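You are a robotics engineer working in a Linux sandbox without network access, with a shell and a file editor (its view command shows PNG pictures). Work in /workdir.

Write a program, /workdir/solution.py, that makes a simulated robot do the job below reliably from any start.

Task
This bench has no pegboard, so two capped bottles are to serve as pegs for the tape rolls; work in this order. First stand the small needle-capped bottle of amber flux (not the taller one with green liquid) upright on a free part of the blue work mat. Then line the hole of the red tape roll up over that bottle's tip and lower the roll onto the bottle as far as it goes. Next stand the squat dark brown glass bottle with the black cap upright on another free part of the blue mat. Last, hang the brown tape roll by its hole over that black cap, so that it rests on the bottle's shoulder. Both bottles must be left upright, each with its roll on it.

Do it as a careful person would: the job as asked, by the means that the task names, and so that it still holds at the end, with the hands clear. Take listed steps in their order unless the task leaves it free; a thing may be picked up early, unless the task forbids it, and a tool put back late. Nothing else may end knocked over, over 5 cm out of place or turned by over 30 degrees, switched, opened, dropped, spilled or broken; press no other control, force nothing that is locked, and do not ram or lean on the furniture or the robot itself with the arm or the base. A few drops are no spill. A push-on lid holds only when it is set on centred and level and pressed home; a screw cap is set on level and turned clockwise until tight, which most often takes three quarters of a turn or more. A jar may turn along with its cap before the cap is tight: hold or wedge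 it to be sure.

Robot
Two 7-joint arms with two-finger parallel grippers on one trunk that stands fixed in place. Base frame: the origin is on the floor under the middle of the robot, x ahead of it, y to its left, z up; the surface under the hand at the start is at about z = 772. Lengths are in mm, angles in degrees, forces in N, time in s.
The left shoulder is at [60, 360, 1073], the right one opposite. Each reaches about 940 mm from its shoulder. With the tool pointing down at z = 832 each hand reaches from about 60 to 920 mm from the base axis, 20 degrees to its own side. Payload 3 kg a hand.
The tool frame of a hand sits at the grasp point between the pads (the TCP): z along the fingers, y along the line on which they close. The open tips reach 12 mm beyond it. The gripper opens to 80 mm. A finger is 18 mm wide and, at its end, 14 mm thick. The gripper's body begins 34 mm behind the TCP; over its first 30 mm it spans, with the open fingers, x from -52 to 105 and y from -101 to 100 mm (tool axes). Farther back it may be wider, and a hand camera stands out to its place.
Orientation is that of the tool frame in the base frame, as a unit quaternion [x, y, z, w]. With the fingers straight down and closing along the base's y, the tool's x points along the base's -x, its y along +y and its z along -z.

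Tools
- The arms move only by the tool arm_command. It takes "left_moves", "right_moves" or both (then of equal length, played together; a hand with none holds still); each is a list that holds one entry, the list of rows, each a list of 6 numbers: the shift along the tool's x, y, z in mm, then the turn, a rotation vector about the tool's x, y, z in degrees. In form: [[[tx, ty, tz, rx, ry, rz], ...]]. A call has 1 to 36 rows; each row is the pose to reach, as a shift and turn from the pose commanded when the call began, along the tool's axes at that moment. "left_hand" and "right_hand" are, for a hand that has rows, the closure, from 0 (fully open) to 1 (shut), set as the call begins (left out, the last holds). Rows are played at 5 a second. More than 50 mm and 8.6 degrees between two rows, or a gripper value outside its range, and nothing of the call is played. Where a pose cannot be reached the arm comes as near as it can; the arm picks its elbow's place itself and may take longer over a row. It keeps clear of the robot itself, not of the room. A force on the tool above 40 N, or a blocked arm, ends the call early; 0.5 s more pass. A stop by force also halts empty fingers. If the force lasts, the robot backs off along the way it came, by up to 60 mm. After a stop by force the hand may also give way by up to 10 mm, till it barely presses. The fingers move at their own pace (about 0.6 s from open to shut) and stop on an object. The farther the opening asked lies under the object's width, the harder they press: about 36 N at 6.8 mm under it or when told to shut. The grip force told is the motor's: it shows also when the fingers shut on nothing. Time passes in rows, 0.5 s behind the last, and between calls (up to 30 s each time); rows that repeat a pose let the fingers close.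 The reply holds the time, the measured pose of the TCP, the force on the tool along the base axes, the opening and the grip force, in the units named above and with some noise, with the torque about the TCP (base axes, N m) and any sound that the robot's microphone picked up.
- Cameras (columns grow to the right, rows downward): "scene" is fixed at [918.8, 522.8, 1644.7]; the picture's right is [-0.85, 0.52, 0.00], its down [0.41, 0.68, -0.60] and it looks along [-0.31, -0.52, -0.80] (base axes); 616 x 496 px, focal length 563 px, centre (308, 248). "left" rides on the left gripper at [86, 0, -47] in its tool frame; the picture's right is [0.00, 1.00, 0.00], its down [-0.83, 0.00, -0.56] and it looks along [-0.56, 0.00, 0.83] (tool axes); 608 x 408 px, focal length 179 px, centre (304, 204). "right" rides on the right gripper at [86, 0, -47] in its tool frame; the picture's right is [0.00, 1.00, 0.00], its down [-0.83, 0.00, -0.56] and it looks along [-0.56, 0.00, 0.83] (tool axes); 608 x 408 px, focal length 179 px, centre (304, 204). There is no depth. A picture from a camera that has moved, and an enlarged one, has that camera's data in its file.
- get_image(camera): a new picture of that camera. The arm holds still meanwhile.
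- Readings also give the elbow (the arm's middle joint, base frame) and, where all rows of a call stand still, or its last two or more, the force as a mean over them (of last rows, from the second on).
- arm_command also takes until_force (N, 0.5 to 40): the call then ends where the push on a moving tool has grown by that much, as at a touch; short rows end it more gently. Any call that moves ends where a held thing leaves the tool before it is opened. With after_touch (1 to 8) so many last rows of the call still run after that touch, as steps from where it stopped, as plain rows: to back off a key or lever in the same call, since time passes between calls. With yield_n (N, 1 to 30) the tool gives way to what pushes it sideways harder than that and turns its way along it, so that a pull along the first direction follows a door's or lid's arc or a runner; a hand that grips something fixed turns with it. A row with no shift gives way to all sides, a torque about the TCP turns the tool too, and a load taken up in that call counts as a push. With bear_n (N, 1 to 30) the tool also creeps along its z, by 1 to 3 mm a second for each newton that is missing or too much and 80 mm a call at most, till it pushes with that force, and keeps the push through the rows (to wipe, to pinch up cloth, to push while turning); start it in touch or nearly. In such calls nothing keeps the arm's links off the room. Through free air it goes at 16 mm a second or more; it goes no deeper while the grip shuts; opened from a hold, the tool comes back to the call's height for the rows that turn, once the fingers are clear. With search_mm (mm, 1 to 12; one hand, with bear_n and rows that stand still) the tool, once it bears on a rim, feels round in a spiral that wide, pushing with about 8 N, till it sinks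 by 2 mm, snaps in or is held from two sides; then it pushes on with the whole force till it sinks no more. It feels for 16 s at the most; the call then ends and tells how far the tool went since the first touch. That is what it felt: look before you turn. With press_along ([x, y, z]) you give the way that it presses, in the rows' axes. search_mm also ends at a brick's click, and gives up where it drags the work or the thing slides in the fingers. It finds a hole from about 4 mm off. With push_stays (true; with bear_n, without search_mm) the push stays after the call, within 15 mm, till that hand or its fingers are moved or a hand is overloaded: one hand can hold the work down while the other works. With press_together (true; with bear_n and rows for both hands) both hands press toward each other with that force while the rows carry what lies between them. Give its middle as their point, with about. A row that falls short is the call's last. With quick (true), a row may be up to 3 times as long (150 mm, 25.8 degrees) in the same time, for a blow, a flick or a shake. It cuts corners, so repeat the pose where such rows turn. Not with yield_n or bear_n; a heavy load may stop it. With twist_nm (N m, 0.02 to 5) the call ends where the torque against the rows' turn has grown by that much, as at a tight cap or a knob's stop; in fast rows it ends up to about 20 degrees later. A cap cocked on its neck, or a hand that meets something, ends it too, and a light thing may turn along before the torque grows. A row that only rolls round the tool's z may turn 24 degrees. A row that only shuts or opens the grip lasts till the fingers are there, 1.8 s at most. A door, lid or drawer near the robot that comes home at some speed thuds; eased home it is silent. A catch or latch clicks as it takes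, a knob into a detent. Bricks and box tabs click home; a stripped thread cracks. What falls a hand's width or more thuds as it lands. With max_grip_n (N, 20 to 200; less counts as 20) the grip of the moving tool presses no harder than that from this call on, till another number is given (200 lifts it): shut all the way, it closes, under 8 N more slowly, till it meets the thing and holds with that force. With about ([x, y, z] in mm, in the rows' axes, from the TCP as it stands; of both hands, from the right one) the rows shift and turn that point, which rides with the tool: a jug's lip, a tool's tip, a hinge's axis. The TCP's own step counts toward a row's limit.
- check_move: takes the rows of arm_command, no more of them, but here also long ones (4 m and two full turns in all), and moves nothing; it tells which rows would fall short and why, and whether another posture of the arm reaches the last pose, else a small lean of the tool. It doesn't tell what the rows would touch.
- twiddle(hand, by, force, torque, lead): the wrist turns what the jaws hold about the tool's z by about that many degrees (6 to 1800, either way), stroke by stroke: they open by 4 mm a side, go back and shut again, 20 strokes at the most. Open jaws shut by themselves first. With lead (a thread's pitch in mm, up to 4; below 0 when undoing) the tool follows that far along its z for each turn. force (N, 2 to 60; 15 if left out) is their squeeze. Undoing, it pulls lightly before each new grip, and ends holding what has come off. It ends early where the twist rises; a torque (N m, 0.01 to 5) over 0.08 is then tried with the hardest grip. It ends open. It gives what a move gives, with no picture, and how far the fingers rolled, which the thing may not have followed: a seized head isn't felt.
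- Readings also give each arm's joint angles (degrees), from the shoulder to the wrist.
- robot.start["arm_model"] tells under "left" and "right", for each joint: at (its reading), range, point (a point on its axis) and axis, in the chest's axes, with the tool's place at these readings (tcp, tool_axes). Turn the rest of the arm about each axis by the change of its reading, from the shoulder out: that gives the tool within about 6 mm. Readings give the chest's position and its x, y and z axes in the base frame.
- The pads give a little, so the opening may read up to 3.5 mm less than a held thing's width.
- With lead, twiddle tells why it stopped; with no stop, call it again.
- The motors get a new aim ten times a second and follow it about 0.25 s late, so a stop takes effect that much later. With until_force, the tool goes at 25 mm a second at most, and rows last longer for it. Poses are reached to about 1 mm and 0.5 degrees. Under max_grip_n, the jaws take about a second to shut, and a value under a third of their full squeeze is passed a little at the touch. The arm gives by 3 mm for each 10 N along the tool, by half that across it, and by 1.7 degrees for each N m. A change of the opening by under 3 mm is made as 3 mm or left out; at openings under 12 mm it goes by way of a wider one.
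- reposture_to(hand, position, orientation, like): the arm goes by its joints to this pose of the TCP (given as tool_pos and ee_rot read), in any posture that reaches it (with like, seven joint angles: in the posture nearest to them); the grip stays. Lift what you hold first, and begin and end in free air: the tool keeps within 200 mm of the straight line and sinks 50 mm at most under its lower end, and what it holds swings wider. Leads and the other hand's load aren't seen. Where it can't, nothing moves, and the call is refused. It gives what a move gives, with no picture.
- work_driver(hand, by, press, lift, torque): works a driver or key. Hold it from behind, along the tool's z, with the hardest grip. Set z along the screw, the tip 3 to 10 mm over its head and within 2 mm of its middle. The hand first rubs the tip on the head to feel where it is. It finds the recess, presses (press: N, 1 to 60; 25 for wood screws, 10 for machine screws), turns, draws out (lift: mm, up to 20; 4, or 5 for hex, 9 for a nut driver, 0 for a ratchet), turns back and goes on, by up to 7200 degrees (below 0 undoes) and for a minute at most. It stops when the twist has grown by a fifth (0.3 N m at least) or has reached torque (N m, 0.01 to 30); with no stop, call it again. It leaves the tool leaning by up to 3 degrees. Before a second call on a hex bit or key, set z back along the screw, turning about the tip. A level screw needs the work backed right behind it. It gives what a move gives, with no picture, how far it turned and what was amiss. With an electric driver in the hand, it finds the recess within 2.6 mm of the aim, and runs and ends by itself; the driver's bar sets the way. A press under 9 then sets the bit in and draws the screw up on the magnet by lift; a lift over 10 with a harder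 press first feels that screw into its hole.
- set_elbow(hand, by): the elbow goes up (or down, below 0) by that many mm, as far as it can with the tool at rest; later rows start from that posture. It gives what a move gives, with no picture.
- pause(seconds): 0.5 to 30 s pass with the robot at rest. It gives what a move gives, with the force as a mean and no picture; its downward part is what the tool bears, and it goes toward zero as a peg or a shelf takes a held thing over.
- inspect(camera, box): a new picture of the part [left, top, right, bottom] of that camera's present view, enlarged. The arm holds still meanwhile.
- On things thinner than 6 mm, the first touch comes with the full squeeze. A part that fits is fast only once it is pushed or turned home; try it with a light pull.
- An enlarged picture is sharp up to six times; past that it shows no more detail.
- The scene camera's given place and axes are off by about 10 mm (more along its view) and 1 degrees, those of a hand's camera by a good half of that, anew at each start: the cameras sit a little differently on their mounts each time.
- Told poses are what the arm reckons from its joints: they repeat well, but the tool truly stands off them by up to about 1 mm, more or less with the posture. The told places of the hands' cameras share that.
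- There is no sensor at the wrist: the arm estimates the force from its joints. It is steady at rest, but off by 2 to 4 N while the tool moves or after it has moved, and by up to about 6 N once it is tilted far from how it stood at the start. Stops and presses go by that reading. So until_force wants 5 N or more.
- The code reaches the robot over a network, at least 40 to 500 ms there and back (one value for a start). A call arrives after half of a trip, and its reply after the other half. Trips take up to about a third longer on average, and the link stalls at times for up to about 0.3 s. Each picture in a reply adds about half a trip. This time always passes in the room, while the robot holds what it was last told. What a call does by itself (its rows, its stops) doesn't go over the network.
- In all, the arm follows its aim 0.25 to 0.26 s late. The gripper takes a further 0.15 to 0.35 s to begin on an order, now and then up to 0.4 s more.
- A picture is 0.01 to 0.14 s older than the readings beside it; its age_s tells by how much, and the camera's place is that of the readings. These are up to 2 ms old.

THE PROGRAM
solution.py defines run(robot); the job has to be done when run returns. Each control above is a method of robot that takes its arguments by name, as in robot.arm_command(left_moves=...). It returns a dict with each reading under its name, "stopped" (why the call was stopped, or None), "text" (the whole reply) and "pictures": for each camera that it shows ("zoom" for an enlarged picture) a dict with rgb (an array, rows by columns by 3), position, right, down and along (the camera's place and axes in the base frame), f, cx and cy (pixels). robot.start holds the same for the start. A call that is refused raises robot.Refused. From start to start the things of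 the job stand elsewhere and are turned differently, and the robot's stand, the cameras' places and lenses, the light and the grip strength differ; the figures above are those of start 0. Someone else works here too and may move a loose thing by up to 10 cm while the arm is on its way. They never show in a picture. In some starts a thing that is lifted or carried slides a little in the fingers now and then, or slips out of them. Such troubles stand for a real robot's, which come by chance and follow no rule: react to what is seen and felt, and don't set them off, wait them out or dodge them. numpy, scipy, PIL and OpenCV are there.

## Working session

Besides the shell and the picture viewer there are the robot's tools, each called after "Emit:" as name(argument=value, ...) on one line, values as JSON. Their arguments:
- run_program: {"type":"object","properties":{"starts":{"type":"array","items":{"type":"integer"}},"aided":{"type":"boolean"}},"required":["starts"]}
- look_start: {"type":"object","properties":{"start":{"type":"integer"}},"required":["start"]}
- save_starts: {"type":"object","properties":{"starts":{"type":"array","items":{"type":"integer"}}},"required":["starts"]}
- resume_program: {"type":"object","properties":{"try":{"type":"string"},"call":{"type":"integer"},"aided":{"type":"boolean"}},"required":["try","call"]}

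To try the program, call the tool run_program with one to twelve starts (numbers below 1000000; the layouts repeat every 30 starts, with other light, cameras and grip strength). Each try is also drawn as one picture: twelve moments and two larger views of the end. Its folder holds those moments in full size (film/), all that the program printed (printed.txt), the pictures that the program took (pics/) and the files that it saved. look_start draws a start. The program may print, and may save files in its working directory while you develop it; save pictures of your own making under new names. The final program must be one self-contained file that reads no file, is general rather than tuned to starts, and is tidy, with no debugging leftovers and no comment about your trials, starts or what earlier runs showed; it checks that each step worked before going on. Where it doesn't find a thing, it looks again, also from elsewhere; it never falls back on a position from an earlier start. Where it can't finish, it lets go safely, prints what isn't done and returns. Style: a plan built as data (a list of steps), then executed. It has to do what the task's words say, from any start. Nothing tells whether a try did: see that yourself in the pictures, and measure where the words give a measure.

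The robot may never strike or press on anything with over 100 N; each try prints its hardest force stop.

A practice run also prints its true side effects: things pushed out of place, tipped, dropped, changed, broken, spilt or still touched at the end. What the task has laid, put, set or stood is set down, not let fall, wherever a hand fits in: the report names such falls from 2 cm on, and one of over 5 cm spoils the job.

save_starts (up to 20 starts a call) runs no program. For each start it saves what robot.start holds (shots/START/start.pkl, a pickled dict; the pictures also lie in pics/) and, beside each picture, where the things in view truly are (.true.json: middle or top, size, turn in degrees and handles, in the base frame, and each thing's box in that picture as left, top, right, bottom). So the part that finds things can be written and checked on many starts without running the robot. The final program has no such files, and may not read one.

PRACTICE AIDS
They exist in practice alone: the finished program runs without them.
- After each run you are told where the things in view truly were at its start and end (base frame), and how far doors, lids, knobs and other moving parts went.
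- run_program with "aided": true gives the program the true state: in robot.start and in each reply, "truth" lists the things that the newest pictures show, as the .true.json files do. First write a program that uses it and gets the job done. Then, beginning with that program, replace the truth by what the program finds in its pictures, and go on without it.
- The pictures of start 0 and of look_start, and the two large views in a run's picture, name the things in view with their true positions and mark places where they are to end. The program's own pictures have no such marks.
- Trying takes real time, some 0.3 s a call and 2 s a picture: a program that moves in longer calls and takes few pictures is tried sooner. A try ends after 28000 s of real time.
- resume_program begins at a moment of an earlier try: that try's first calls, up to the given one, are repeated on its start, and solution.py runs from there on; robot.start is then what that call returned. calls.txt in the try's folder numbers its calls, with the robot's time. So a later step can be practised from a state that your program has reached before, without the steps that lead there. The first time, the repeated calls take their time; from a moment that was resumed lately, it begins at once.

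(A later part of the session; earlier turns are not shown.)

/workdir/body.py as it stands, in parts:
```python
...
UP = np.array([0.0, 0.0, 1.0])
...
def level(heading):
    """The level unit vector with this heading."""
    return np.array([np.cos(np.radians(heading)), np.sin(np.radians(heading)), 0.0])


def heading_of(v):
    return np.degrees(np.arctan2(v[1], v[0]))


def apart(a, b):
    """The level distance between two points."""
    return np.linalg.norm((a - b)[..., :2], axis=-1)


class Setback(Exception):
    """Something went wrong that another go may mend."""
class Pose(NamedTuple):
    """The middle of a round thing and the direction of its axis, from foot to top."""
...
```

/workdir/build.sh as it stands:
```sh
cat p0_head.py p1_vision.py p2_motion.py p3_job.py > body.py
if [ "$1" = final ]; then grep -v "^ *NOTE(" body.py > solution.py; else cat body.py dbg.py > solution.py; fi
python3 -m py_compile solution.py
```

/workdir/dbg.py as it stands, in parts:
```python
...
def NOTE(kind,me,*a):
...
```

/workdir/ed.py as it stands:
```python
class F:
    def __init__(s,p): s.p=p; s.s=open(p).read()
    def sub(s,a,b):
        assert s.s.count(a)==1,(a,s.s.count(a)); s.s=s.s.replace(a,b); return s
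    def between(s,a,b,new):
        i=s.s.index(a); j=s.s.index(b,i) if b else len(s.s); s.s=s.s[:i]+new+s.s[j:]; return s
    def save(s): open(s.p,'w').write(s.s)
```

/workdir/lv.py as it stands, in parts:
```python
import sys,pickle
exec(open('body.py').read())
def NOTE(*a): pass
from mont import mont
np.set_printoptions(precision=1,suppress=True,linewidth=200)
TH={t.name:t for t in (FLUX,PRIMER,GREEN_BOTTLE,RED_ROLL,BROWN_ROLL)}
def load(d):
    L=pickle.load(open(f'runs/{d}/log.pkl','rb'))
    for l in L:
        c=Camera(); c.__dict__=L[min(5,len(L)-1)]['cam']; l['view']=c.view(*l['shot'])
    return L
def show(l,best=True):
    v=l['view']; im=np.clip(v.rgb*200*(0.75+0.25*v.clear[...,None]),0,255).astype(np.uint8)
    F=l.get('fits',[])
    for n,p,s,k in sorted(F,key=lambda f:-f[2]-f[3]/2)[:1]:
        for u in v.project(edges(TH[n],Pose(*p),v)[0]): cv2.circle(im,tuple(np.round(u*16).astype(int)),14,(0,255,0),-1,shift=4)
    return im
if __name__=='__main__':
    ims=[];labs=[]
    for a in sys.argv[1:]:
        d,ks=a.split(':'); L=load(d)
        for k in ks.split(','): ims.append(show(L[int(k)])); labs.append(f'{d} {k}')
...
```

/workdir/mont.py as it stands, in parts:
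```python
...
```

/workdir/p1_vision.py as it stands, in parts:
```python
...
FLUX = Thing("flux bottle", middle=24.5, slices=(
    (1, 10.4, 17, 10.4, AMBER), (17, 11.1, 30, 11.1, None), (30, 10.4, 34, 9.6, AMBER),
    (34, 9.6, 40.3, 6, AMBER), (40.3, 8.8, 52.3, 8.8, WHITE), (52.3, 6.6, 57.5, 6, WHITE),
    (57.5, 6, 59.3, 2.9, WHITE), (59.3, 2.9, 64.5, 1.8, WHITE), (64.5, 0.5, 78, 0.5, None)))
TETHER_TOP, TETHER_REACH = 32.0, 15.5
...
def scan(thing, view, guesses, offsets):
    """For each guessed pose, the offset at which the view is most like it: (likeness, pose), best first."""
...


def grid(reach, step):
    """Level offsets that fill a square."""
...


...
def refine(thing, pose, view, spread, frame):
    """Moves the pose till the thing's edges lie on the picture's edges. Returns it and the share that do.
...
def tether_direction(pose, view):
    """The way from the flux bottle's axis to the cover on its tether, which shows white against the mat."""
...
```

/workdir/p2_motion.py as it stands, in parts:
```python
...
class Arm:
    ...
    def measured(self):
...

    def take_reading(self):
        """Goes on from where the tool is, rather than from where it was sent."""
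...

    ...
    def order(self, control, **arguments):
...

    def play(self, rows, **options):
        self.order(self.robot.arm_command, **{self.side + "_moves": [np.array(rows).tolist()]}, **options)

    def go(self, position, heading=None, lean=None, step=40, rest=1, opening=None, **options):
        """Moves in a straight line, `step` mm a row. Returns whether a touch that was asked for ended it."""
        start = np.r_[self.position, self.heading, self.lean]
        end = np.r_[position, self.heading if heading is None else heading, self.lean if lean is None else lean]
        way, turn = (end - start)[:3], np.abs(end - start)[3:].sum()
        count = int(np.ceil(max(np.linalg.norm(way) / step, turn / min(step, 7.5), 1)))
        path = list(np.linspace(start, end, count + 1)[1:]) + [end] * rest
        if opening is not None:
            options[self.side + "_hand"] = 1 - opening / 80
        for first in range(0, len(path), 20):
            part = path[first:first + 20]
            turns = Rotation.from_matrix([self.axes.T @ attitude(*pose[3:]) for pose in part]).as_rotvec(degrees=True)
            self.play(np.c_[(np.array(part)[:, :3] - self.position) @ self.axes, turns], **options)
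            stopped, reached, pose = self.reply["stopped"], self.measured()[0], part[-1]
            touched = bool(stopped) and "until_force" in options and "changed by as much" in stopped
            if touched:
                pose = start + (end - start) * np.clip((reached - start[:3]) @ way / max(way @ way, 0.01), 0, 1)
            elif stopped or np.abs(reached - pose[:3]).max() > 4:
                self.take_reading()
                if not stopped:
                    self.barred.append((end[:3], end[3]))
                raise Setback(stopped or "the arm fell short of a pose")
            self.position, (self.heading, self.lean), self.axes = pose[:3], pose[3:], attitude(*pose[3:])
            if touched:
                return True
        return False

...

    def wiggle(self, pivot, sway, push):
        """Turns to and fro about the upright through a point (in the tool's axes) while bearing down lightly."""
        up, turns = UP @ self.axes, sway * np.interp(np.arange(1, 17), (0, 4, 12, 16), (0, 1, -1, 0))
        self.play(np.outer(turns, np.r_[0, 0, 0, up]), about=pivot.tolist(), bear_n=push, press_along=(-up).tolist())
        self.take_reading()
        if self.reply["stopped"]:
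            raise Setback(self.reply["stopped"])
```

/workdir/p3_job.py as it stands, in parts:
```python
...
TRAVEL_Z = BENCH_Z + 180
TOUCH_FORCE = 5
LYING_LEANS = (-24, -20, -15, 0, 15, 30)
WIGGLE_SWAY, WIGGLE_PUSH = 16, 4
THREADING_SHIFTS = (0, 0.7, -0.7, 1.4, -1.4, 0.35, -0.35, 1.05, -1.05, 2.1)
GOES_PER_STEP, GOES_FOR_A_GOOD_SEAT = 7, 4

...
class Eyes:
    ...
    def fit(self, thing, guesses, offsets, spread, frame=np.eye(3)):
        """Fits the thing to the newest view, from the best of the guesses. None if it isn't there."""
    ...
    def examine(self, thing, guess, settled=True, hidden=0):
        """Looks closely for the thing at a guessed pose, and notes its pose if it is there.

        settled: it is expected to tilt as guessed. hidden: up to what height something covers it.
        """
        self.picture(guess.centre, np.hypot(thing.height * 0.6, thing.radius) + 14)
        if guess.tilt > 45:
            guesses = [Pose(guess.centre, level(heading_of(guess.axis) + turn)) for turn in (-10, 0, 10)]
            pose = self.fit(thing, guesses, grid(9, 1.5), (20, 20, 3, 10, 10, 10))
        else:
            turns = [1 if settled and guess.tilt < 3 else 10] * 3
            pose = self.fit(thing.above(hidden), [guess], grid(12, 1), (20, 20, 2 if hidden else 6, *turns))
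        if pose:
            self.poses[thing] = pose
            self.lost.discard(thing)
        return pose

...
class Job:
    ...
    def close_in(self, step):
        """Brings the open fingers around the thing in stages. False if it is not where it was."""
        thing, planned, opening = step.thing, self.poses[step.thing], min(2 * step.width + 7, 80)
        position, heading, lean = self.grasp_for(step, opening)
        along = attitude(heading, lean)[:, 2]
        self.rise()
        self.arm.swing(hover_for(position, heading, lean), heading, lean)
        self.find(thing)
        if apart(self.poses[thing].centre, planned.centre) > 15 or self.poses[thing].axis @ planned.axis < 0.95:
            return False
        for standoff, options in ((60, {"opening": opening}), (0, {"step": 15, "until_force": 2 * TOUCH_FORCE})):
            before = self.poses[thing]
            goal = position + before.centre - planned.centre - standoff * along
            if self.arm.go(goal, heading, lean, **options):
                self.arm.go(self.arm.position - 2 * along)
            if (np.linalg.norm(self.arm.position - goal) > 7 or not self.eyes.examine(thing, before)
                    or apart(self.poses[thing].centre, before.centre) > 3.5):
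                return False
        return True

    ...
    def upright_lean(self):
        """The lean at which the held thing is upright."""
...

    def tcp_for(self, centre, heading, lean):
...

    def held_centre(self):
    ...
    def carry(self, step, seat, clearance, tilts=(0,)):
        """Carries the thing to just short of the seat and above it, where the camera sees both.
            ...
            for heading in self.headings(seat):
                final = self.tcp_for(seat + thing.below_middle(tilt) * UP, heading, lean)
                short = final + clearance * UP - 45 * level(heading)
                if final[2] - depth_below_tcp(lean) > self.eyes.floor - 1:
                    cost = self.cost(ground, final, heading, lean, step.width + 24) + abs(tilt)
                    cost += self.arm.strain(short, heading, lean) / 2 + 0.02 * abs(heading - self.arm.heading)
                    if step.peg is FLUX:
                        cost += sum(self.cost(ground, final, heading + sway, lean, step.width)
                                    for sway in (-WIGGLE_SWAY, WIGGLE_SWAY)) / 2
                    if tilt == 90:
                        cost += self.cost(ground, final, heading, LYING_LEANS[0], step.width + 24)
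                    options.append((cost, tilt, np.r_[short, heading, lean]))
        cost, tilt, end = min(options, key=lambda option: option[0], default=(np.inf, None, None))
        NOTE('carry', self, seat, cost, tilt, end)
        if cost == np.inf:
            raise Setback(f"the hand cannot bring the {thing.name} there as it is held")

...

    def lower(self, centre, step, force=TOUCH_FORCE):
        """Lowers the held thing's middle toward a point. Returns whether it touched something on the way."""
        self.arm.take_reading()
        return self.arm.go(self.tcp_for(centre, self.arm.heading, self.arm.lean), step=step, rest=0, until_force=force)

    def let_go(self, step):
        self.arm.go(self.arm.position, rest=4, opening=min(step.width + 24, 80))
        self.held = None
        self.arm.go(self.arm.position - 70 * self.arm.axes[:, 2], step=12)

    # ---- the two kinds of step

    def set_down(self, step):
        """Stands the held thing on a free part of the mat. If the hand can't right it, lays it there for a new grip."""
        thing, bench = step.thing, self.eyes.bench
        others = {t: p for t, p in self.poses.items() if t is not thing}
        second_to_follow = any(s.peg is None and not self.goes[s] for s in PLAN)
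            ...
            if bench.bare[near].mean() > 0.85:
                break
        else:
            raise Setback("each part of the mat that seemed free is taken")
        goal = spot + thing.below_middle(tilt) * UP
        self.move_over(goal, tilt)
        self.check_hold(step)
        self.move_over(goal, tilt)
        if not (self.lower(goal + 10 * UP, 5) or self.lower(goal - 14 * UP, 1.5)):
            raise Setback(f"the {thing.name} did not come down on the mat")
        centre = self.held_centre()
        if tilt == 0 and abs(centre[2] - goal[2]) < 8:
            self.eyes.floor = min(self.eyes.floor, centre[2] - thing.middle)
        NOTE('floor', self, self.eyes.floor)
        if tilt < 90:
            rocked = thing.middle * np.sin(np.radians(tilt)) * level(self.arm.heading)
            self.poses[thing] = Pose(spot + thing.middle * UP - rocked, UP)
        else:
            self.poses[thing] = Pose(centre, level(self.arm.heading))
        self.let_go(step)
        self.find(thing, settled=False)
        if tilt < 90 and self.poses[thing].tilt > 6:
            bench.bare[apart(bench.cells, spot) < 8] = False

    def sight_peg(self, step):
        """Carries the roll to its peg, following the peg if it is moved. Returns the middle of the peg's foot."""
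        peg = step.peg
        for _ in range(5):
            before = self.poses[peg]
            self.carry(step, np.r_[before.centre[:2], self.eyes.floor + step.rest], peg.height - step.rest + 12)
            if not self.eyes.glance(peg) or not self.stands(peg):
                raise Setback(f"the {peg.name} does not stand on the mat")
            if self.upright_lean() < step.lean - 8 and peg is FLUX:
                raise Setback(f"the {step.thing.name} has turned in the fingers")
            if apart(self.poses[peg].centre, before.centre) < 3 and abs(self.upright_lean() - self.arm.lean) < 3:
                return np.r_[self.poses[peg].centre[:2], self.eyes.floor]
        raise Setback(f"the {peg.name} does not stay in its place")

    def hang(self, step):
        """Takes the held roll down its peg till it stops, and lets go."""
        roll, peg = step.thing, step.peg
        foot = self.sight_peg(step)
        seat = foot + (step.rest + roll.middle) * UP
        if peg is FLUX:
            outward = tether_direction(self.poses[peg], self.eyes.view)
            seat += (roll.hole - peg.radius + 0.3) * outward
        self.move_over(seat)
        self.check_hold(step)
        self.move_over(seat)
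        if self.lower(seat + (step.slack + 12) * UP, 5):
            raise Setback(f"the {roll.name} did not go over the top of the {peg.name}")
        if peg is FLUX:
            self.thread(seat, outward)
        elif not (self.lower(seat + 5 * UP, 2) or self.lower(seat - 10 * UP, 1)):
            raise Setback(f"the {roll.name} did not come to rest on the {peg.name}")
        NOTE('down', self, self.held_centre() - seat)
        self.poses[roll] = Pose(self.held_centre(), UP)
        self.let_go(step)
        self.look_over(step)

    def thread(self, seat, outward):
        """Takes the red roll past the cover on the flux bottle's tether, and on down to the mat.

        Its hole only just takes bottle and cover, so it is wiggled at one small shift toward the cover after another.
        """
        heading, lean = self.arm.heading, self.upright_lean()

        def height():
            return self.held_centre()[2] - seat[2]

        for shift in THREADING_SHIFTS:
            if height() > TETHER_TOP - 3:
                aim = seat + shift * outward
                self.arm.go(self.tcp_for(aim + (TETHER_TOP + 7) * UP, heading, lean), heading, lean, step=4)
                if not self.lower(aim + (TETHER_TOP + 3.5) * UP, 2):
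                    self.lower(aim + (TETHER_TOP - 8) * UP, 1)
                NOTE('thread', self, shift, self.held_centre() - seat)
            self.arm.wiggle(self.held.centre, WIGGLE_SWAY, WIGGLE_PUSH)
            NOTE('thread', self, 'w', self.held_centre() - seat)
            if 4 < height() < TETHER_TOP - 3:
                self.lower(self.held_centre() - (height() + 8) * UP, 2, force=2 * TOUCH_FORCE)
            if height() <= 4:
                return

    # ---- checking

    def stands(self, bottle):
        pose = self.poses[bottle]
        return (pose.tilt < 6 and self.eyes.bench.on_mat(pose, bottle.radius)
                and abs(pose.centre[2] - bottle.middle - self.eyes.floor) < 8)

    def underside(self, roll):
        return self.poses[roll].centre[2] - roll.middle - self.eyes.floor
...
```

```bash
cd /workdir
python3 - <<'E'
from ed import F
f=F('p3_job.py')
f.sub('TOUCH_FORCE = 5\n','TOUCH_FORCE, BUMP_FORCE = 5, 10\nUPRIGHT_WITHIN = 6\n')
f.sub('"until_force": 2 * TOUCH_FORCE','"until_force": BUMP_FORCE')
f.sub('''        settled: it is expected to tilt as guessed. hidden''','''        settled: if it was about upright, it is taken to stand flat. hidden''')
f.sub('''            turns = [1 if settled and guess.tilt < 3 else 10] * 3
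            pose = self.fit(thing.above(hidden), [guess], grid(12, 1), (20, 20, 2 if hidden else 6, *turns))
''','''            axis, turn = (UP, 0.1) if settled and guess.tilt < UPRIGHT_WITHIN else (guess.axis, 10)
            spread = (20, 20, 2 if hidden else 6, turn, turn, turn)
            pose = self.fit(thing.above(hidden), [Pose(guess.centre, axis)], grid(12, 1), spread)
''')
f.between('    def lower(','    def let_go','''    def lower(self, centre, step, force=TOUCH_FORCE):
        """Lowers the held thing's middle toward a point. Returns whether it met something on the way.

        The force is only an estimate, so a touch counts once it has come twice at one height.
        """
        last = np.inf
        while True:
            self.arm.take_reading()
            if last - self.arm.position[2] < 2.5:
                return True
            goal = self.tcp_for(centre, self.arm.heading, self.arm.lean)
            if not self.arm.go(goal, step=step, rest=0, until_force=force):
                return False
            last, step = self.touched_at, min(step, 1.5)

''')
f.between('    def lower(','    def let_go','''    def lower(self, centre, step, force=TOUCH_FORCE):
        """Lowers the held thing's middle toward a point. Returns whether it met something on the way.

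        The force is only an estimate, so a touch counts once it has come twice at one height.
        """
        touches = [np.inf]
        while len(touches) < 3 or touches[-2] - touches[-1] > 2.5:
            self.arm.take_reading()
            goal = self.tcp_for(centre, self.arm.heading, self.arm.lean)
            if not self.arm.go(goal, step=step, rest=0, until_force=force):
                return False
            touches.append(self.arm.measured()[0][2])
            step = min(step, 1.5)
        return True

''')
f.sub('''        if not (self.lower(goal + 10 * UP, 5) or self.lower(goal - 14 * UP, 1.5)):
            raise Setback(f"the {thing.name} did not come down on the mat")
        centre = self.held_centre()
''','''        landed = self.lower(goal + 12 * UP, 5, BUMP_FORCE) or self.lower(goal - 14 * UP, 1.5)
        centre = self.held_centre()
        if not landed or centre[2] > goal[2] + 14:
            bench.bare[apart(bench.cells, spot) < 8] = False
            raise Setback(f"the {thing.name} did not come down on the mat")
''')
f.sub("self.poses[thing].tilt > 6:","self.poses[thing].tilt > UPRIGHT_WITHIN:")
f.sub("return (pose.tilt < 6 and","return (pose.tilt < UPRIGHT_WITHIN and")
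f.sub("if self.lower(seat + (step.slack + 12) * UP, 5):","if self.lower(seat + (step.slack + 12) * UP, 5, BUMP_FORCE):")
f.between('    def thread(','    # ---- checking','''    def thread(self, seat, outward):
        """Takes the red roll past the cover on the flux bottle's tether, and on down to the mat.

        Its hole only just takes bottle and cover. Where it catches it is wiggled; if that isn't enough,
        it is eased up, shifted a little toward the cover or away from it, and lowered again.
        """
        heading, lean = self.arm.heading, self.upright_lean()

        def height():
            return self.held_centre()[2] - seat[2]

        for shift in THREADING_SHIFTS:
            aim = seat + shift * outward
            above = aim + min(height() + 5, TETHER_TOP + 8) * UP
            self.arm.go(self.tcp_for(above, heading, lean), heading, lean, step=3)
            self.lower(aim - 10 * UP, 1.2)
            NOTE('thread', self, shift, self.held_centre() - seat)
            if height() > 5:
                self.arm.wiggle(self.held.centre, WIGGLE_SWAY, WIGGLE_PUSH)
                NOTE('thread', self, 'w', self.held_centre() - seat)
            if height() <= 5:
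                self.lower(aim - 10 * UP, 1.2)
                return

''')
f.save()
E
sh build.sh
```

```text
(no output)
```

Emit:
run_program(starts=[13,14,15,16], aided=true)

```text
start 13: the program ran to its end; ended at 250 s after 139 calls; force stops 0; side effects: none; picture: runs/023_start13/film.png
truly, at the start (base frame, mm): flux bottle middle [882.0, 10.0, 786.0], turned -115.0 degrees; silicone work mat middle [700.0, 200.0, 763.0], turned -90.0 degrees; double sided tape roll middle [399.0, 119.0, 769.0], turned -8.0 degrees; primer bottle middle [410.0, -100.0, 775.0], turned -90.0 degrees; heat tape roll middle [303.0, 61.0, 772.0], turned -75.0 degrees; bottle cap middle [410.0, -100.0, 790.0], turned -90.0 degrees; computer mouse middle [655.0, -177.0, 792.0], turned 4.0 degrees; scroll wheel middle [679.0, -176.0, 800.0], turned to 0.0 degrees (shut 0.0, open 360.0); left mouse button middle [682.0, -189.0, 797.0], slid to -0.0 (shut 0.0, open 1.0); right mouse button middle [680.0, -163.0, 797.0], slid to -0.0 (shut 0.0, open 1.0); mouse pad middle [748.0, -204.0, 774.0], turned -89.0 degrees; glue remover middle [754.0, -74.0, 788.0], turned 9.0 degrees; phone back cover middle [803.0, -177.0, 781.0], turned -94.0 degrees; magnet pin middle [722.0, 197.0, 776.0], turned -86.0 degrees; opening card middle [680.0, 66.0, 764.0], turned -20.0 degrees; tweezer leg middle [713.0, 124.0, 767.0], turned to -0.0 degrees (shut 0.0, open 5.0)
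truly, at the end (base frame, mm): flux bottle middle [620.0, 258.0, 787.0], turned -138.0 degrees; silicone work mat middle [700.0, 200.0, 763.0], turned -90.0 degrees; double sided tape roll middle [620.0, 260.0, 772.0], turned 75.0 degrees; primer bottle middle [638.0, 136.0, 778.0], turned -55.0 degrees; heat tape roll middle [638.0, 136.0, 794.0], turned -64.0 degrees; bottle cap middle [638.0, 136.0, 793.0], turned -55.0 degrees; needle cap middle [618.0, 256.0, 814.0], turned -138.0 degrees; opening card middle [680.0, 66.0, 764.0], turned -20.0 degrees; tweezer leg middle [713.0, 124.0, 767.0], turned to -0.0 degrees (shut 0.0, open 5.0); tweezers middle [709.0, 117.0, 767.0], turned -159.0 degrees; magnet pin middle [722.0, 197.0, 776.0], turned -86.0 degrees; magnet pin middle [759.0, 171.0, 776.0], turned -86.0 degrees; phone mainboard middle [761.0, 198.0, 776.0], turned -86.0 degrees; magnet pin middle [761.0, 225.0, 776.0], turned -86.0 degrees; magnet pin middle [788.0, 173.0, 776.0], turned -86.0 degrees; wiping tissue middle [789.0, 93.0, 775.0], its own corners [[762.0, 136.0, 776.0], [748.0, 72.0, 772.0], [810.0, 47.0, 772.0], [832.0, 112.0, 769.0]], 85% lying open
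truly, parts that move: scroll wheel turns from 0 (shut) to 360 (open) degrees: 0 at the start, 0 to 0 on the way, 0 at the end; left mouse button slides from 0 (shut) to 1 (open) mm: -0 at the start, -0 to -0 on the way, -0 at the end; right mouse button slides from 0 (shut) to 1 (open) mm: -0 at the start, -0 to -0 on the way, -0 at the end; tweezer leg turns from 0 (shut) to 5 (open) degrees: -0 at the start, -0 to -0 on the way, -0 at the end; remover rod turns from 0 (shut) to 360 (open) degrees: 0 at the start, 0 to 0 on the way, 0 at the end; pgdn key slides from 0 (shut) to 2 (open) mm: -0 at the start, -0 to -0 on the way, -0 at the end; pgup key slides from 0 (shut) to 2 (open) mm: -0 at the start, -0 to -0 on the way, -0 at the end; right key slides from 0 (shut) to 2 (open) mm: -0 at the start, -0 to -0 on the way, -0 at the end
0 34, w 34, 0.7 32, w 32, -0.7 32, w 32, 1.4 31, w 31, -1.4 31, w 31, 0.35 31, w 31, -0.35 31, w 30, 1.05 30, w 23, -1.05 2, 180 down [0.6 0.7 1.8]
242 down [-0.1 -0.2 -0.1]
pics 36 real 1476 [('flux bo', [620.0, 258.0, 787.0], 0), ('red rol', [620.0, 260.0, 772.0], 0), ('brown b', [638.0, 136.0, 778.0], 0), ('brown r', [638.0, 136.0, 794.0], 0)]

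start 14: the program ran to its end; ended at 196 s after 111 calls; force stops 0; side effects: none; picture: runs/023_start14/film.png
truly, at the start (base frame, mm): flux bottle middle [882.0, -40.0, 786.0], turned -115.0 degrees; silicone work mat middle [700.0, 150.0, 763.0], turned -90.0 degrees; double sided tape roll middle [440.0, 71.0, 769.0], turned -152.0 degrees; primer bottle middle [410.0, -150.0, 775.0], turned -90.0 degrees; heat tape roll middle [341.0, 3.0, 772.0], turned -62.0 degrees; computer mouse middle [655.0, -227.0, 792.0], turned 4.0 degrees; right mouse button middle [680.0, -213.0, 797.0], slid to -0.0 (shut 0.0, open 1.0); left mouse button middle [682.0, -239.0, 797.0], slid to -0.0 (shut 0.0, open 1.0); bottle cap middle [410.0, -150.0, 790.0], turned -90.0 degrees; hot air hose middle [653.0, 409.0, 787.0]; mouse pad middle [748.0, -254.0, 774.0], turned -89.0 degrees; glue remover middle [754.0, -124.0, 788.0], turned 9.0 degrees; magnet pin middle [722.0, 147.0, 776.0], turned -86.0 degrees; magnet pin middle [761.0, 175.0, 776.0], turned -86.0 degrees; phone back cover middle [803.0, -227.0, 781.0], turned -94.0 degrees; precision screwdriver middle [740.0, -59.0, 772.0], turned -4.0 degrees
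truly, at the end (base frame, mm): flux bottle middle [640.0, 210.0, 787.0], turned -141.0 degrees; silicone work mat middle [700.0, 150.0, 763.0], turned -90.0 degrees; double sided tape roll middle [639.0, 209.0, 772.0], turned -80.0 degrees; primer bottle middle [625.0, 84.0, 778.0], turned -38.0 degrees; heat tape roll middle [625.0, 84.0, 794.0], turned -46.0 degrees; bottle cap middle [625.0, 84.0, 793.0], turned -38.0 degrees; needle cap middle [638.0, 208.0, 814.0], turned -141.0 degrees; opening card middle [680.0, 16.0, 764.0], turned -20.0 degrees; tweezer leg middle [713.0, 74.0, 767.0], turned to -0.0 degrees (shut 0.0, open 5.0); tweezers middle [709.0, 67.0, 767.0], turned -159.0 degrees; magnet pin middle [722.0, 147.0, 776.0], turned -86.0 degrees; magnet pin middle [759.0, 121.0, 776.0], turned -86.0 degrees; phone mainboard middle [761.0, 148.0, 776.0], turned -86.0 degrees; magnet pin middle [761.0, 175.0, 776.0], turned -86.0 degrees; magnet pin middle [788.0, 123.0, 776.0], turned -86.0 degrees; toothbrush middle [746.0, -41.0, 772.0], turned -4.0 degrees
truly, parts that move: right mouse button slides from 0 (shut) to 1 (open) mm: -0 at the start, -0 to -0 on the way, -0 at the end; left mouse button slides from 0 (shut) to 1 (open) mm: -0 at the start, -0 to -0 on the way, -0 at the end; tweezer leg turns from 0 (shut) to 5 (open) degrees: -0 at the start, -0 to -0 on the way, -0 at the end; remover rod turns from 0 (shut) to 360 (open) degrees: 0 at the start, 0 to 0 on the way, 0 at the end; pgdn key slides from 0 (shut) to 2 (open) mm: -0 at the start, -0 to -0 on the way, -0 at the end; pgup key slides from 0 (shut) to 2 (open) mm: -0 at the start, -0 to -0 on the way, -0 at the end; right key slides from 0 (shut) to 2 (open) mm: -0 at the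 start, -0 to -0 on the way, -0 at the end; rshift key slides from 0 (shut) to 2 (open) mm: -0 at the start, -0 to -0 on the way, -0 at the end
0 33, w 28, 0.7 1, 124 down [-0.6 -0.6  1.2]
189 down [-0.1 -0.1 -0.4]
pics 36 real 782 [('flux bo', [640.0, 210.0, 787.0], 0), ('red rol', [639.0, 209.0, 772.0], 0), ('brown b', [625.0, 84.0, 778.0], 0), ('brown r', [625.0, 84.0, 794.0], 0)]

start 15: the program ran to its end; ended at 293 s after 143 calls; force stops 0; side effects: none; picture: runs/023_start15/film.png
truly, at the start (base frame, mm): flux bottle middle [882.0, -40.0, 786.0], turned -115.0 degrees; silicone work mat middle [700.0, 150.0, 763.0], turned -90.0 degrees; double sided tape roll middle [443.0, 183.0, 769.0], turned -169.0 degrees; primer bottle middle [410.0, -150.0, 775.0], turned -90.0 degrees; heat tape roll middle [351.0, -5.0, 772.0], turned 46.0 degrees; left mouse button middle [682.0, -239.0, 797.0], slid to -0.0 (shut 0.0, open 1.0); right mouse button middle [680.0, -213.0, 797.0], slid to -0.0 (shut 0.0, open 1.0); computer mouse middle [655.0, -227.0, 792.0], turned 4.0 degrees; mouse pad middle [748.0, -254.0, 774.0], turned -89.0 degrees; phone back cover middle [803.0, -227.0, 781.0], turned -94.0 degrees; iron cord middle [821.0, -397.0, 785.0]; glue remover middle [754.0, -124.0, 788.0], turned 9.0 degrees; solder mask syringe middle [860.0, -318.0, 784.0], turned 28.0 degrees; bottle cap middle [410.0, -150.0, 790.0], turned -90.0 degrees; bottle cap middle [912.0, -387.0, 832.0], turned -130.0 degrees; tweezers middle [893.0, -341.0, 775.0], turned -4.0 degrees
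truly, at the end (base frame, mm): flux bottle middle [639.0, 211.0, 787.0], turned -167.0 degrees; silicone work mat middle [700.0, 150.0, 763.0], turned -90.0 degrees; double sided tape roll middle [638.0, 210.0, 772.0], turned -105.0 degrees; primer bottle middle [624.0, 84.0, 778.0], turned -38.0 degrees; heat tape roll middle [624.0, 84.0, 794.0], turned 65.0 degrees; bottle cap middle [624.0, 84.0, 793.0], turned -38.0 degrees; needle cap middle [636.0, 210.0, 814.0], turned -167.0 degrees; opening card middle [680.0, 16.0, 764.0], turned -20.0 degrees; tweezer leg middle [713.0, 74.0, 767.0], turned to -0.0 degrees (shut 0.0, open 5.0); tweezers middle [709.0, 67.0, 767.0], turned -159.0 degrees; magnet pin middle [722.0, 147.0, 776.0], turned -85.0 degrees; magnet pin middle [759.0, 121.0, 776.0], turned -85.0 degrees; phone mainboard middle [761.0, 148.0, 776.0], turned -85.0 degrees; magnet pin middle [761.0, 175.0, 776.0], turned -85.0 degrees; magnet pin middle [788.0, 123.0, 776.0], turned -85.0 degrees; toothbrush middle [745.0, -41.0, 772.0], turned -4.0 degrees
truly, parts that move: left mouse button slides from 0 (shut) to 1 (open) mm: -0 at the start, -0 to -0 on the way, -0 at the end; right mouse button slides from 0 (shut) to 1 (open) mm: -0 at the start, -0 to -0 on the way, -0 at the end; tweezer leg turns from 0 (shut) to 5 (open) degrees: -0 at the start, -0 to -0 on the way, -0 at the end; remover rod turns from 0 (shut) to 360 (open) degrees: 0 at the start, 0 to 0 on the way, 0 at the end; pgdn key slides from 0 (shut) to 2 (open) mm: -0 at the start, -0 to -0 on the way, -0 at the end; pgup key slides from 0 (shut) to 2 (open) mm: -0 at the start, -0 to -0 on the way, -0 at the end; right key slides from 0 (shut) to 2 (open) mm: -0 at the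 start, -0 to -0 on the way, -0 at the end; rshift key slides from 0 (shut) to 2 (open) mm: -0 at the start, -0 to -0 on the way, -0 at the end
0 34, w 34, 0.7 33, w 32, -0.7 34, w 34, 1.4 32, w 32, -1.4 32, w 32, 0.35 33, w 32, -0.35 33, w 32, 1.05 32, w 32, -1.05 32, w 32, 2.1 32, w 32, 208 down [-1.5 -1.5 32.5]
284 down [-0.2  0.3 -0.3]
pics 38 real 1713 [('flux bo', [639.0, 211.0, 787.0], 0), ('red rol', [638.0, 210.0, 772.0], 0), ('brown b', [624.0, 84.0, 778.0], 0), ('brown r', [624.0, 84.0, 794.0], 0)]

start 16: the program ran to its end; ended at 300 s after 143 calls; force stops 0; side effects: none; picture: runs/023_start16/film.png
truly, at the start (base frame, mm): flux bottle middle [882.0, -40.0, 786.0], turned -115.0 degrees; silicone work mat middle [700.0, 150.0, 763.0], turned -90.0 degrees; double sided tape roll middle [362.0, 54.0, 769.0], turned 178.0 degrees; primer bottle middle [410.0, -150.0, 775.0], turned -90.0 degrees; heat tape roll middle [489.0, -67.0, 772.0], turned -94.0 degrees; computer mouse middle [655.0, -227.0, 792.0], turned 4.0 degrees; left mouse button middle [682.0, -239.0, 797.0], slid to -0.0 (shut 0.0, open 1.0); right mouse button middle [680.0, -213.0, 797.0], slid to -0.0 (shut 0.0, open 1.0); bottle cap middle [410.0, -150.0, 790.0], turned -90.0 degrees; mouse pad middle [748.0, -254.0, 774.0], turned -89.0 degrees; glue remover middle [754.0, -124.0, 788.0], turned 9.0 degrees; phone back cover middle [803.0, -227.0, 781.0], turned -94.0 degrees; magnet pin middle [722.0, 147.0, 776.0], turned -86.0 degrees; iron cord middle [821.0, -397.0, 785.0]; hot air hose middle [652.0, 410.0, 787.0]; tweezer leg middle [713.0, 74.0, 767.0], turned to -0.0 degrees (shut 0.0, open 5.0)
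truly, at the end (base frame, mm): flux bottle middle [643.0, 211.0, 787.0], turned -163.0 degrees; silicone work mat middle [700.0, 150.0, 763.0], turned -90.0 degrees; double sided tape roll middle [642.0, 210.0, 772.0], turned -150.0 degrees; primer bottle middle [625.0, 86.0, 778.0], turned -40.0 degrees; heat tape roll middle [625.0, 86.0, 794.0], turned -59.0 degrees; bottle cap middle [625.0, 86.0, 793.0], turned -40.0 degrees; needle cap middle [640.0, 210.0, 814.0], turned -163.0 degrees; opening card middle [680.0, 16.0, 764.0], turned -20.0 degrees; tweezer leg middle [713.0, 74.0, 767.0], turned to -0.0 degrees (shut 0.0, open 5.0); tweezers middle [709.0, 67.0, 767.0], turned -159.0 degrees; magnet pin middle [722.0, 147.0, 776.0], turned -85.0 degrees; magnet pin middle [759.0, 121.0, 776.0], turned -85.0 degrees; phone mainboard middle [761.0, 148.0, 776.0], turned -85.0 degrees; magnet pin middle [761.0, 175.0, 776.0], turned -85.0 degrees; magnet pin middle [788.0, 123.0, 776.0], turned -85.0 degrees; wiping tissue middle [788.0, 42.0, 775.0], its own corners [[762.0, 86.0, 776.0], [748.0, 22.0, 772.0], [810.0, -3.0, 772.0], [832.0, 62.0, 769.0]], 86% lying open
truly, parts that move: left mouse button slides from 0 (shut) to 1 (open) mm: -0 at the start, -0 to -0 on the way, -0 at the end; right mouse button slides from 0 (shut) to 1 (open) mm: -0 at the start, -0 to -0 on the way, -0 at the end; tweezer leg turns from 0 (shut) to 5 (open) degrees: -0 at the start, -0 to -0 on the way, -0 at the end; remover rod turns from 0 (shut) to 360 (open) degrees: 0 at the start, 0 to 0 on the way, 0 at the end; pgdn key slides from 0 (shut) to 2 (open) mm: -0 at the start, -0 to -0 on the way, -0 at the end; pgup key slides from 0 (shut) to 2 (open) mm: -0 at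 the start, -0 to -0 on the way, -0 at the end; right key slides from 0 (shut) to 2 (open) mm: -0 at the start, -0 to -0 on the way, -0 at the end; rshift key slides from 0 (shut) to 2 (open) mm: -0 at the start, -0 to -0 on the way, -0 at the end
0 33, w 33, 0.7 36, w 35, -0.7 34, w 34, 1.4 34, w 34, -1.4 36, w 35, 0.35 37, w 33, -0.35 32, w 30, 1.05 29, w 28, -1.05 28, w 28, 2.1 28, w 28, 213 down [-1.2 -0.9 27.8]
290 down [0.1 0.7 0.2]
pics 38 real 1857 [('flux bo', [643.0, 211.0, 787.0], 0), ('red rol', [642.0, 210.0, 772.0], 0), ('brown b', [625.0, 86.0, 778.0], 0), ('brown r', [625.0, 86.0, 794.0], 0)]
```

```bash
cd /workdir
python3 tv8.py 023_start1{3,4,5,6}; cat > tv9.py <<'E'
exec(open('lv.py').read().split("if __name__")[0])
import re,glob
E=[]
for d in sorted(glob.glob('runs/02[023]_*')):
    d=d[5:]; L=load(d); txt=open(f'runs/{d}/dbg.txt').read()
    k=int(re.search(r'\[(\d+)\] \S+ \S+ thread',txt).group(1))
    best=lambda l: Pose(*max(l['fits'],key=lambda f:f[2]+f[3]/2)[1])
    p,r=best(L[k-1]),best(L[k]); T=L[k]['truth']; v=L[k-1]['view']
    p,s=refine(FLUX,Pose(p.centre,UP),v,(20,20,6,.1,.1,.1),np.eye(3)); w=tether_direction(p,v)
    e=(r.centre-T['red roll']['centre'])-(p.centre-T['flux bottle']['centre'])
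    E.append((heading_of(w)-T['flux bottle']['yaw'],e@w,e@np.cross(UP,w),e[2]))
E=np.array(E); print(E.T,E.mean(0),E.std(0))
E
python3 tv9.py
```

```text
023_start13 tether -142 -143.0 relyaw 8.0 peg tilt 0.0 roll tilt 0.2 0 rel err along/side -0.6 0.5 heading 18
023_start14 tether -124 -124.0 relyaw 14.0 peg tilt 0.0 roll tilt 0.3 0 rel err along/side 0.8 -0.0 heading 14
023_start15 tether -144 -143.0 relyaw 9.0 peg tilt 0.0 roll tilt 0.3 0 rel err along/side 0.2 -0.0 heading 15
023_start16 tether -140 -140.0 relyaw 23.0 peg tilt 0.0 roll tilt 0.1 0 rel err along/side -0.4 -0.2 heading 15
[[ 2.   1.  -1.   2.  -1.   2.   1.   0.   0.   1.   1.   2.   1.   0.  -1.   0. ]
 [-0.3  0.2  0.3  0.2  0.4  0.8 -0.5  0.4  0.5 -0.2 -0.2 -0.  -0.6  0.8  0.2 -0.4]
 [ 1.4  0.   0.1  0.9  0.2  1.  -0.2 -0.6 -0.3  0.3  0.3  0.7  0.5 -0.  -0.  -0.2]
 [-4.8  2.3  2.1 -6.7  1.5  2.   1.7  1.4  3.2  1.9  2.  -4.5  1.8  2.8  2.7  1.8]] [0.6 0.1 0.3 0.7] [1.1 0.4 0.5 3. ]
```

```bash
cd /workdir && python3 - <<'E'
s=open('tv9.py').read()
s=s.replace("    p,s=refine(FLUX,Pose(p.centre,UP)","    fl=min(762.5,float(re.search(r'floor (\\S+)',txt).group(1))); p=scan(FLUX,v,[Pose(np.r_[p.centre[:2],fl+24.5],UP)],grid(12,1))[0][1]\n    p,s=refine(FLUX,Pose(p.centre,UP)")
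open('tv9.py','w').write(s)
E
python3 tv9.py
python3 - <<'E'
import sys; sys.path.insert(0,'/workdir')
from ed import F
f=F('/workdir/p3_job.py')
f.between('WIGGLE_SWAY, WIGGLE_PUSH =','GOES_PER_STEP','''THREADING_TRIES = [(twist, shift) for twists, shift in (((0, 10, -10, 5, -5, 15), 0), ((-12, -2, 8), 0.5),
                                                        ((13, 3, -7), -0.4)) for twist in twists]
''')
f.sub("for sway in (-WIGGLE_SWAY, WIGGLE_SWAY)) / 2","for sway in (-15, 15)) / 2")
f.sub('''            before = self.poses[peg]
            self.carry(step, np.r_[before.centre[:2], self.eyes.floor + step.rest], peg.height - step.rest + 12)
''','''            foot = np.r_[self.poses[peg].centre[:2], self.eyes.floor]
            self.poses[peg] = Pose(foot + peg.middle * UP, UP)
            self.carry(step, foot + step.rest * UP, peg.height - step.rest + 12)
''')
f.sub("if apart(self.poses[peg].centre, before.centre) < 3 and","if apart(self.poses[peg].centre, foot) < 3 and")
f.between('    def thread(','    # ---- checking','''    def thread(self, seat, outward):
        """Takes the red roll past the cover on the flux bottle's tether, and on down to the mat.

        Its hole only just takes bottle and cover, and not at every turn. Where it catches, it is eased up,
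        turned and shifted a little, and lowered again.
        """
        heading, lean, height = self.arm.heading, self.upright_lean(), self.held_centre()[2] - seat[2]
        for twist, shift in THREADING_TRIES:
            aim, turned = self.tcp_for(seat + shift * outward, heading + twist, lean), heading + twist
            self.arm.go(aim + min(height + 6, TETHER_TOP + 9) * UP, turned, lean, step=4)
            self.arm.go(self.arm.position - 3 * UP, step=1.5, rest=0)
            self.arm.go(aim - 8 * UP, step=1, rest=0, until_force=TOUCH_FORCE)
            height = self.held_centre()[2] - seat[2]
            NOTE('thread', self, (twist, shift), self.held_centre() - seat)
            if height < TETHER_TOP - 8:
                self.lower(seat - 8 * UP, 1.5, BUMP_FORCE)
                height = self.held_centre()[2] - seat[2]
            if height < 6:
                return

''')
f.save()
f=F('/workdir/p2_motion.py')
f.between('    def wiggle(',None,'\n')
f.sub('''    def play(self, rows, **options):
        self.order(self.robot.arm_command, **{self.side + "_moves": [np.array(rows).tolist()]}, **options)

''','')
f.sub('''            self.play(np.c_[(np.array(part)[:, :3] - self.position) @ self.axes, turns], **options)
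''','''            rows = np.c_[(np.array(part)[:, :3] - self.position) @ self.axes, turns].tolist()
            self.order(self.robot.arm_command, **{self.side + "_moves": [rows]}, **options)
''')
f.save()
E
sh build.sh
```

```text
[[-0.   1.  -1.   0.  -1.   2.   1.   0.   0.   1.   1.   0.   1.   0.  -1.   0. ]
 [ 0.1  0.2  0.3  0.5  0.4  0.8 -0.5  0.4  0.5 -0.2 -0.2  0.6 -0.6  0.8  0.2 -0.4]
 [ 0.5  0.   0.1  0.1  0.2  1.  -0.2 -0.6 -0.3  0.3  0.3 -0.   0.5 -0.  -0.  -0.2]
 [ 3.4  2.5  2.3  1.9  1.5  2.   1.6  1.4  3.2  2.   2.   3.3  1.7  2.7  2.7  1.8]] [0.2 0.2 0.1 2.3] [0.8 0.4 0.4 0.6]
```

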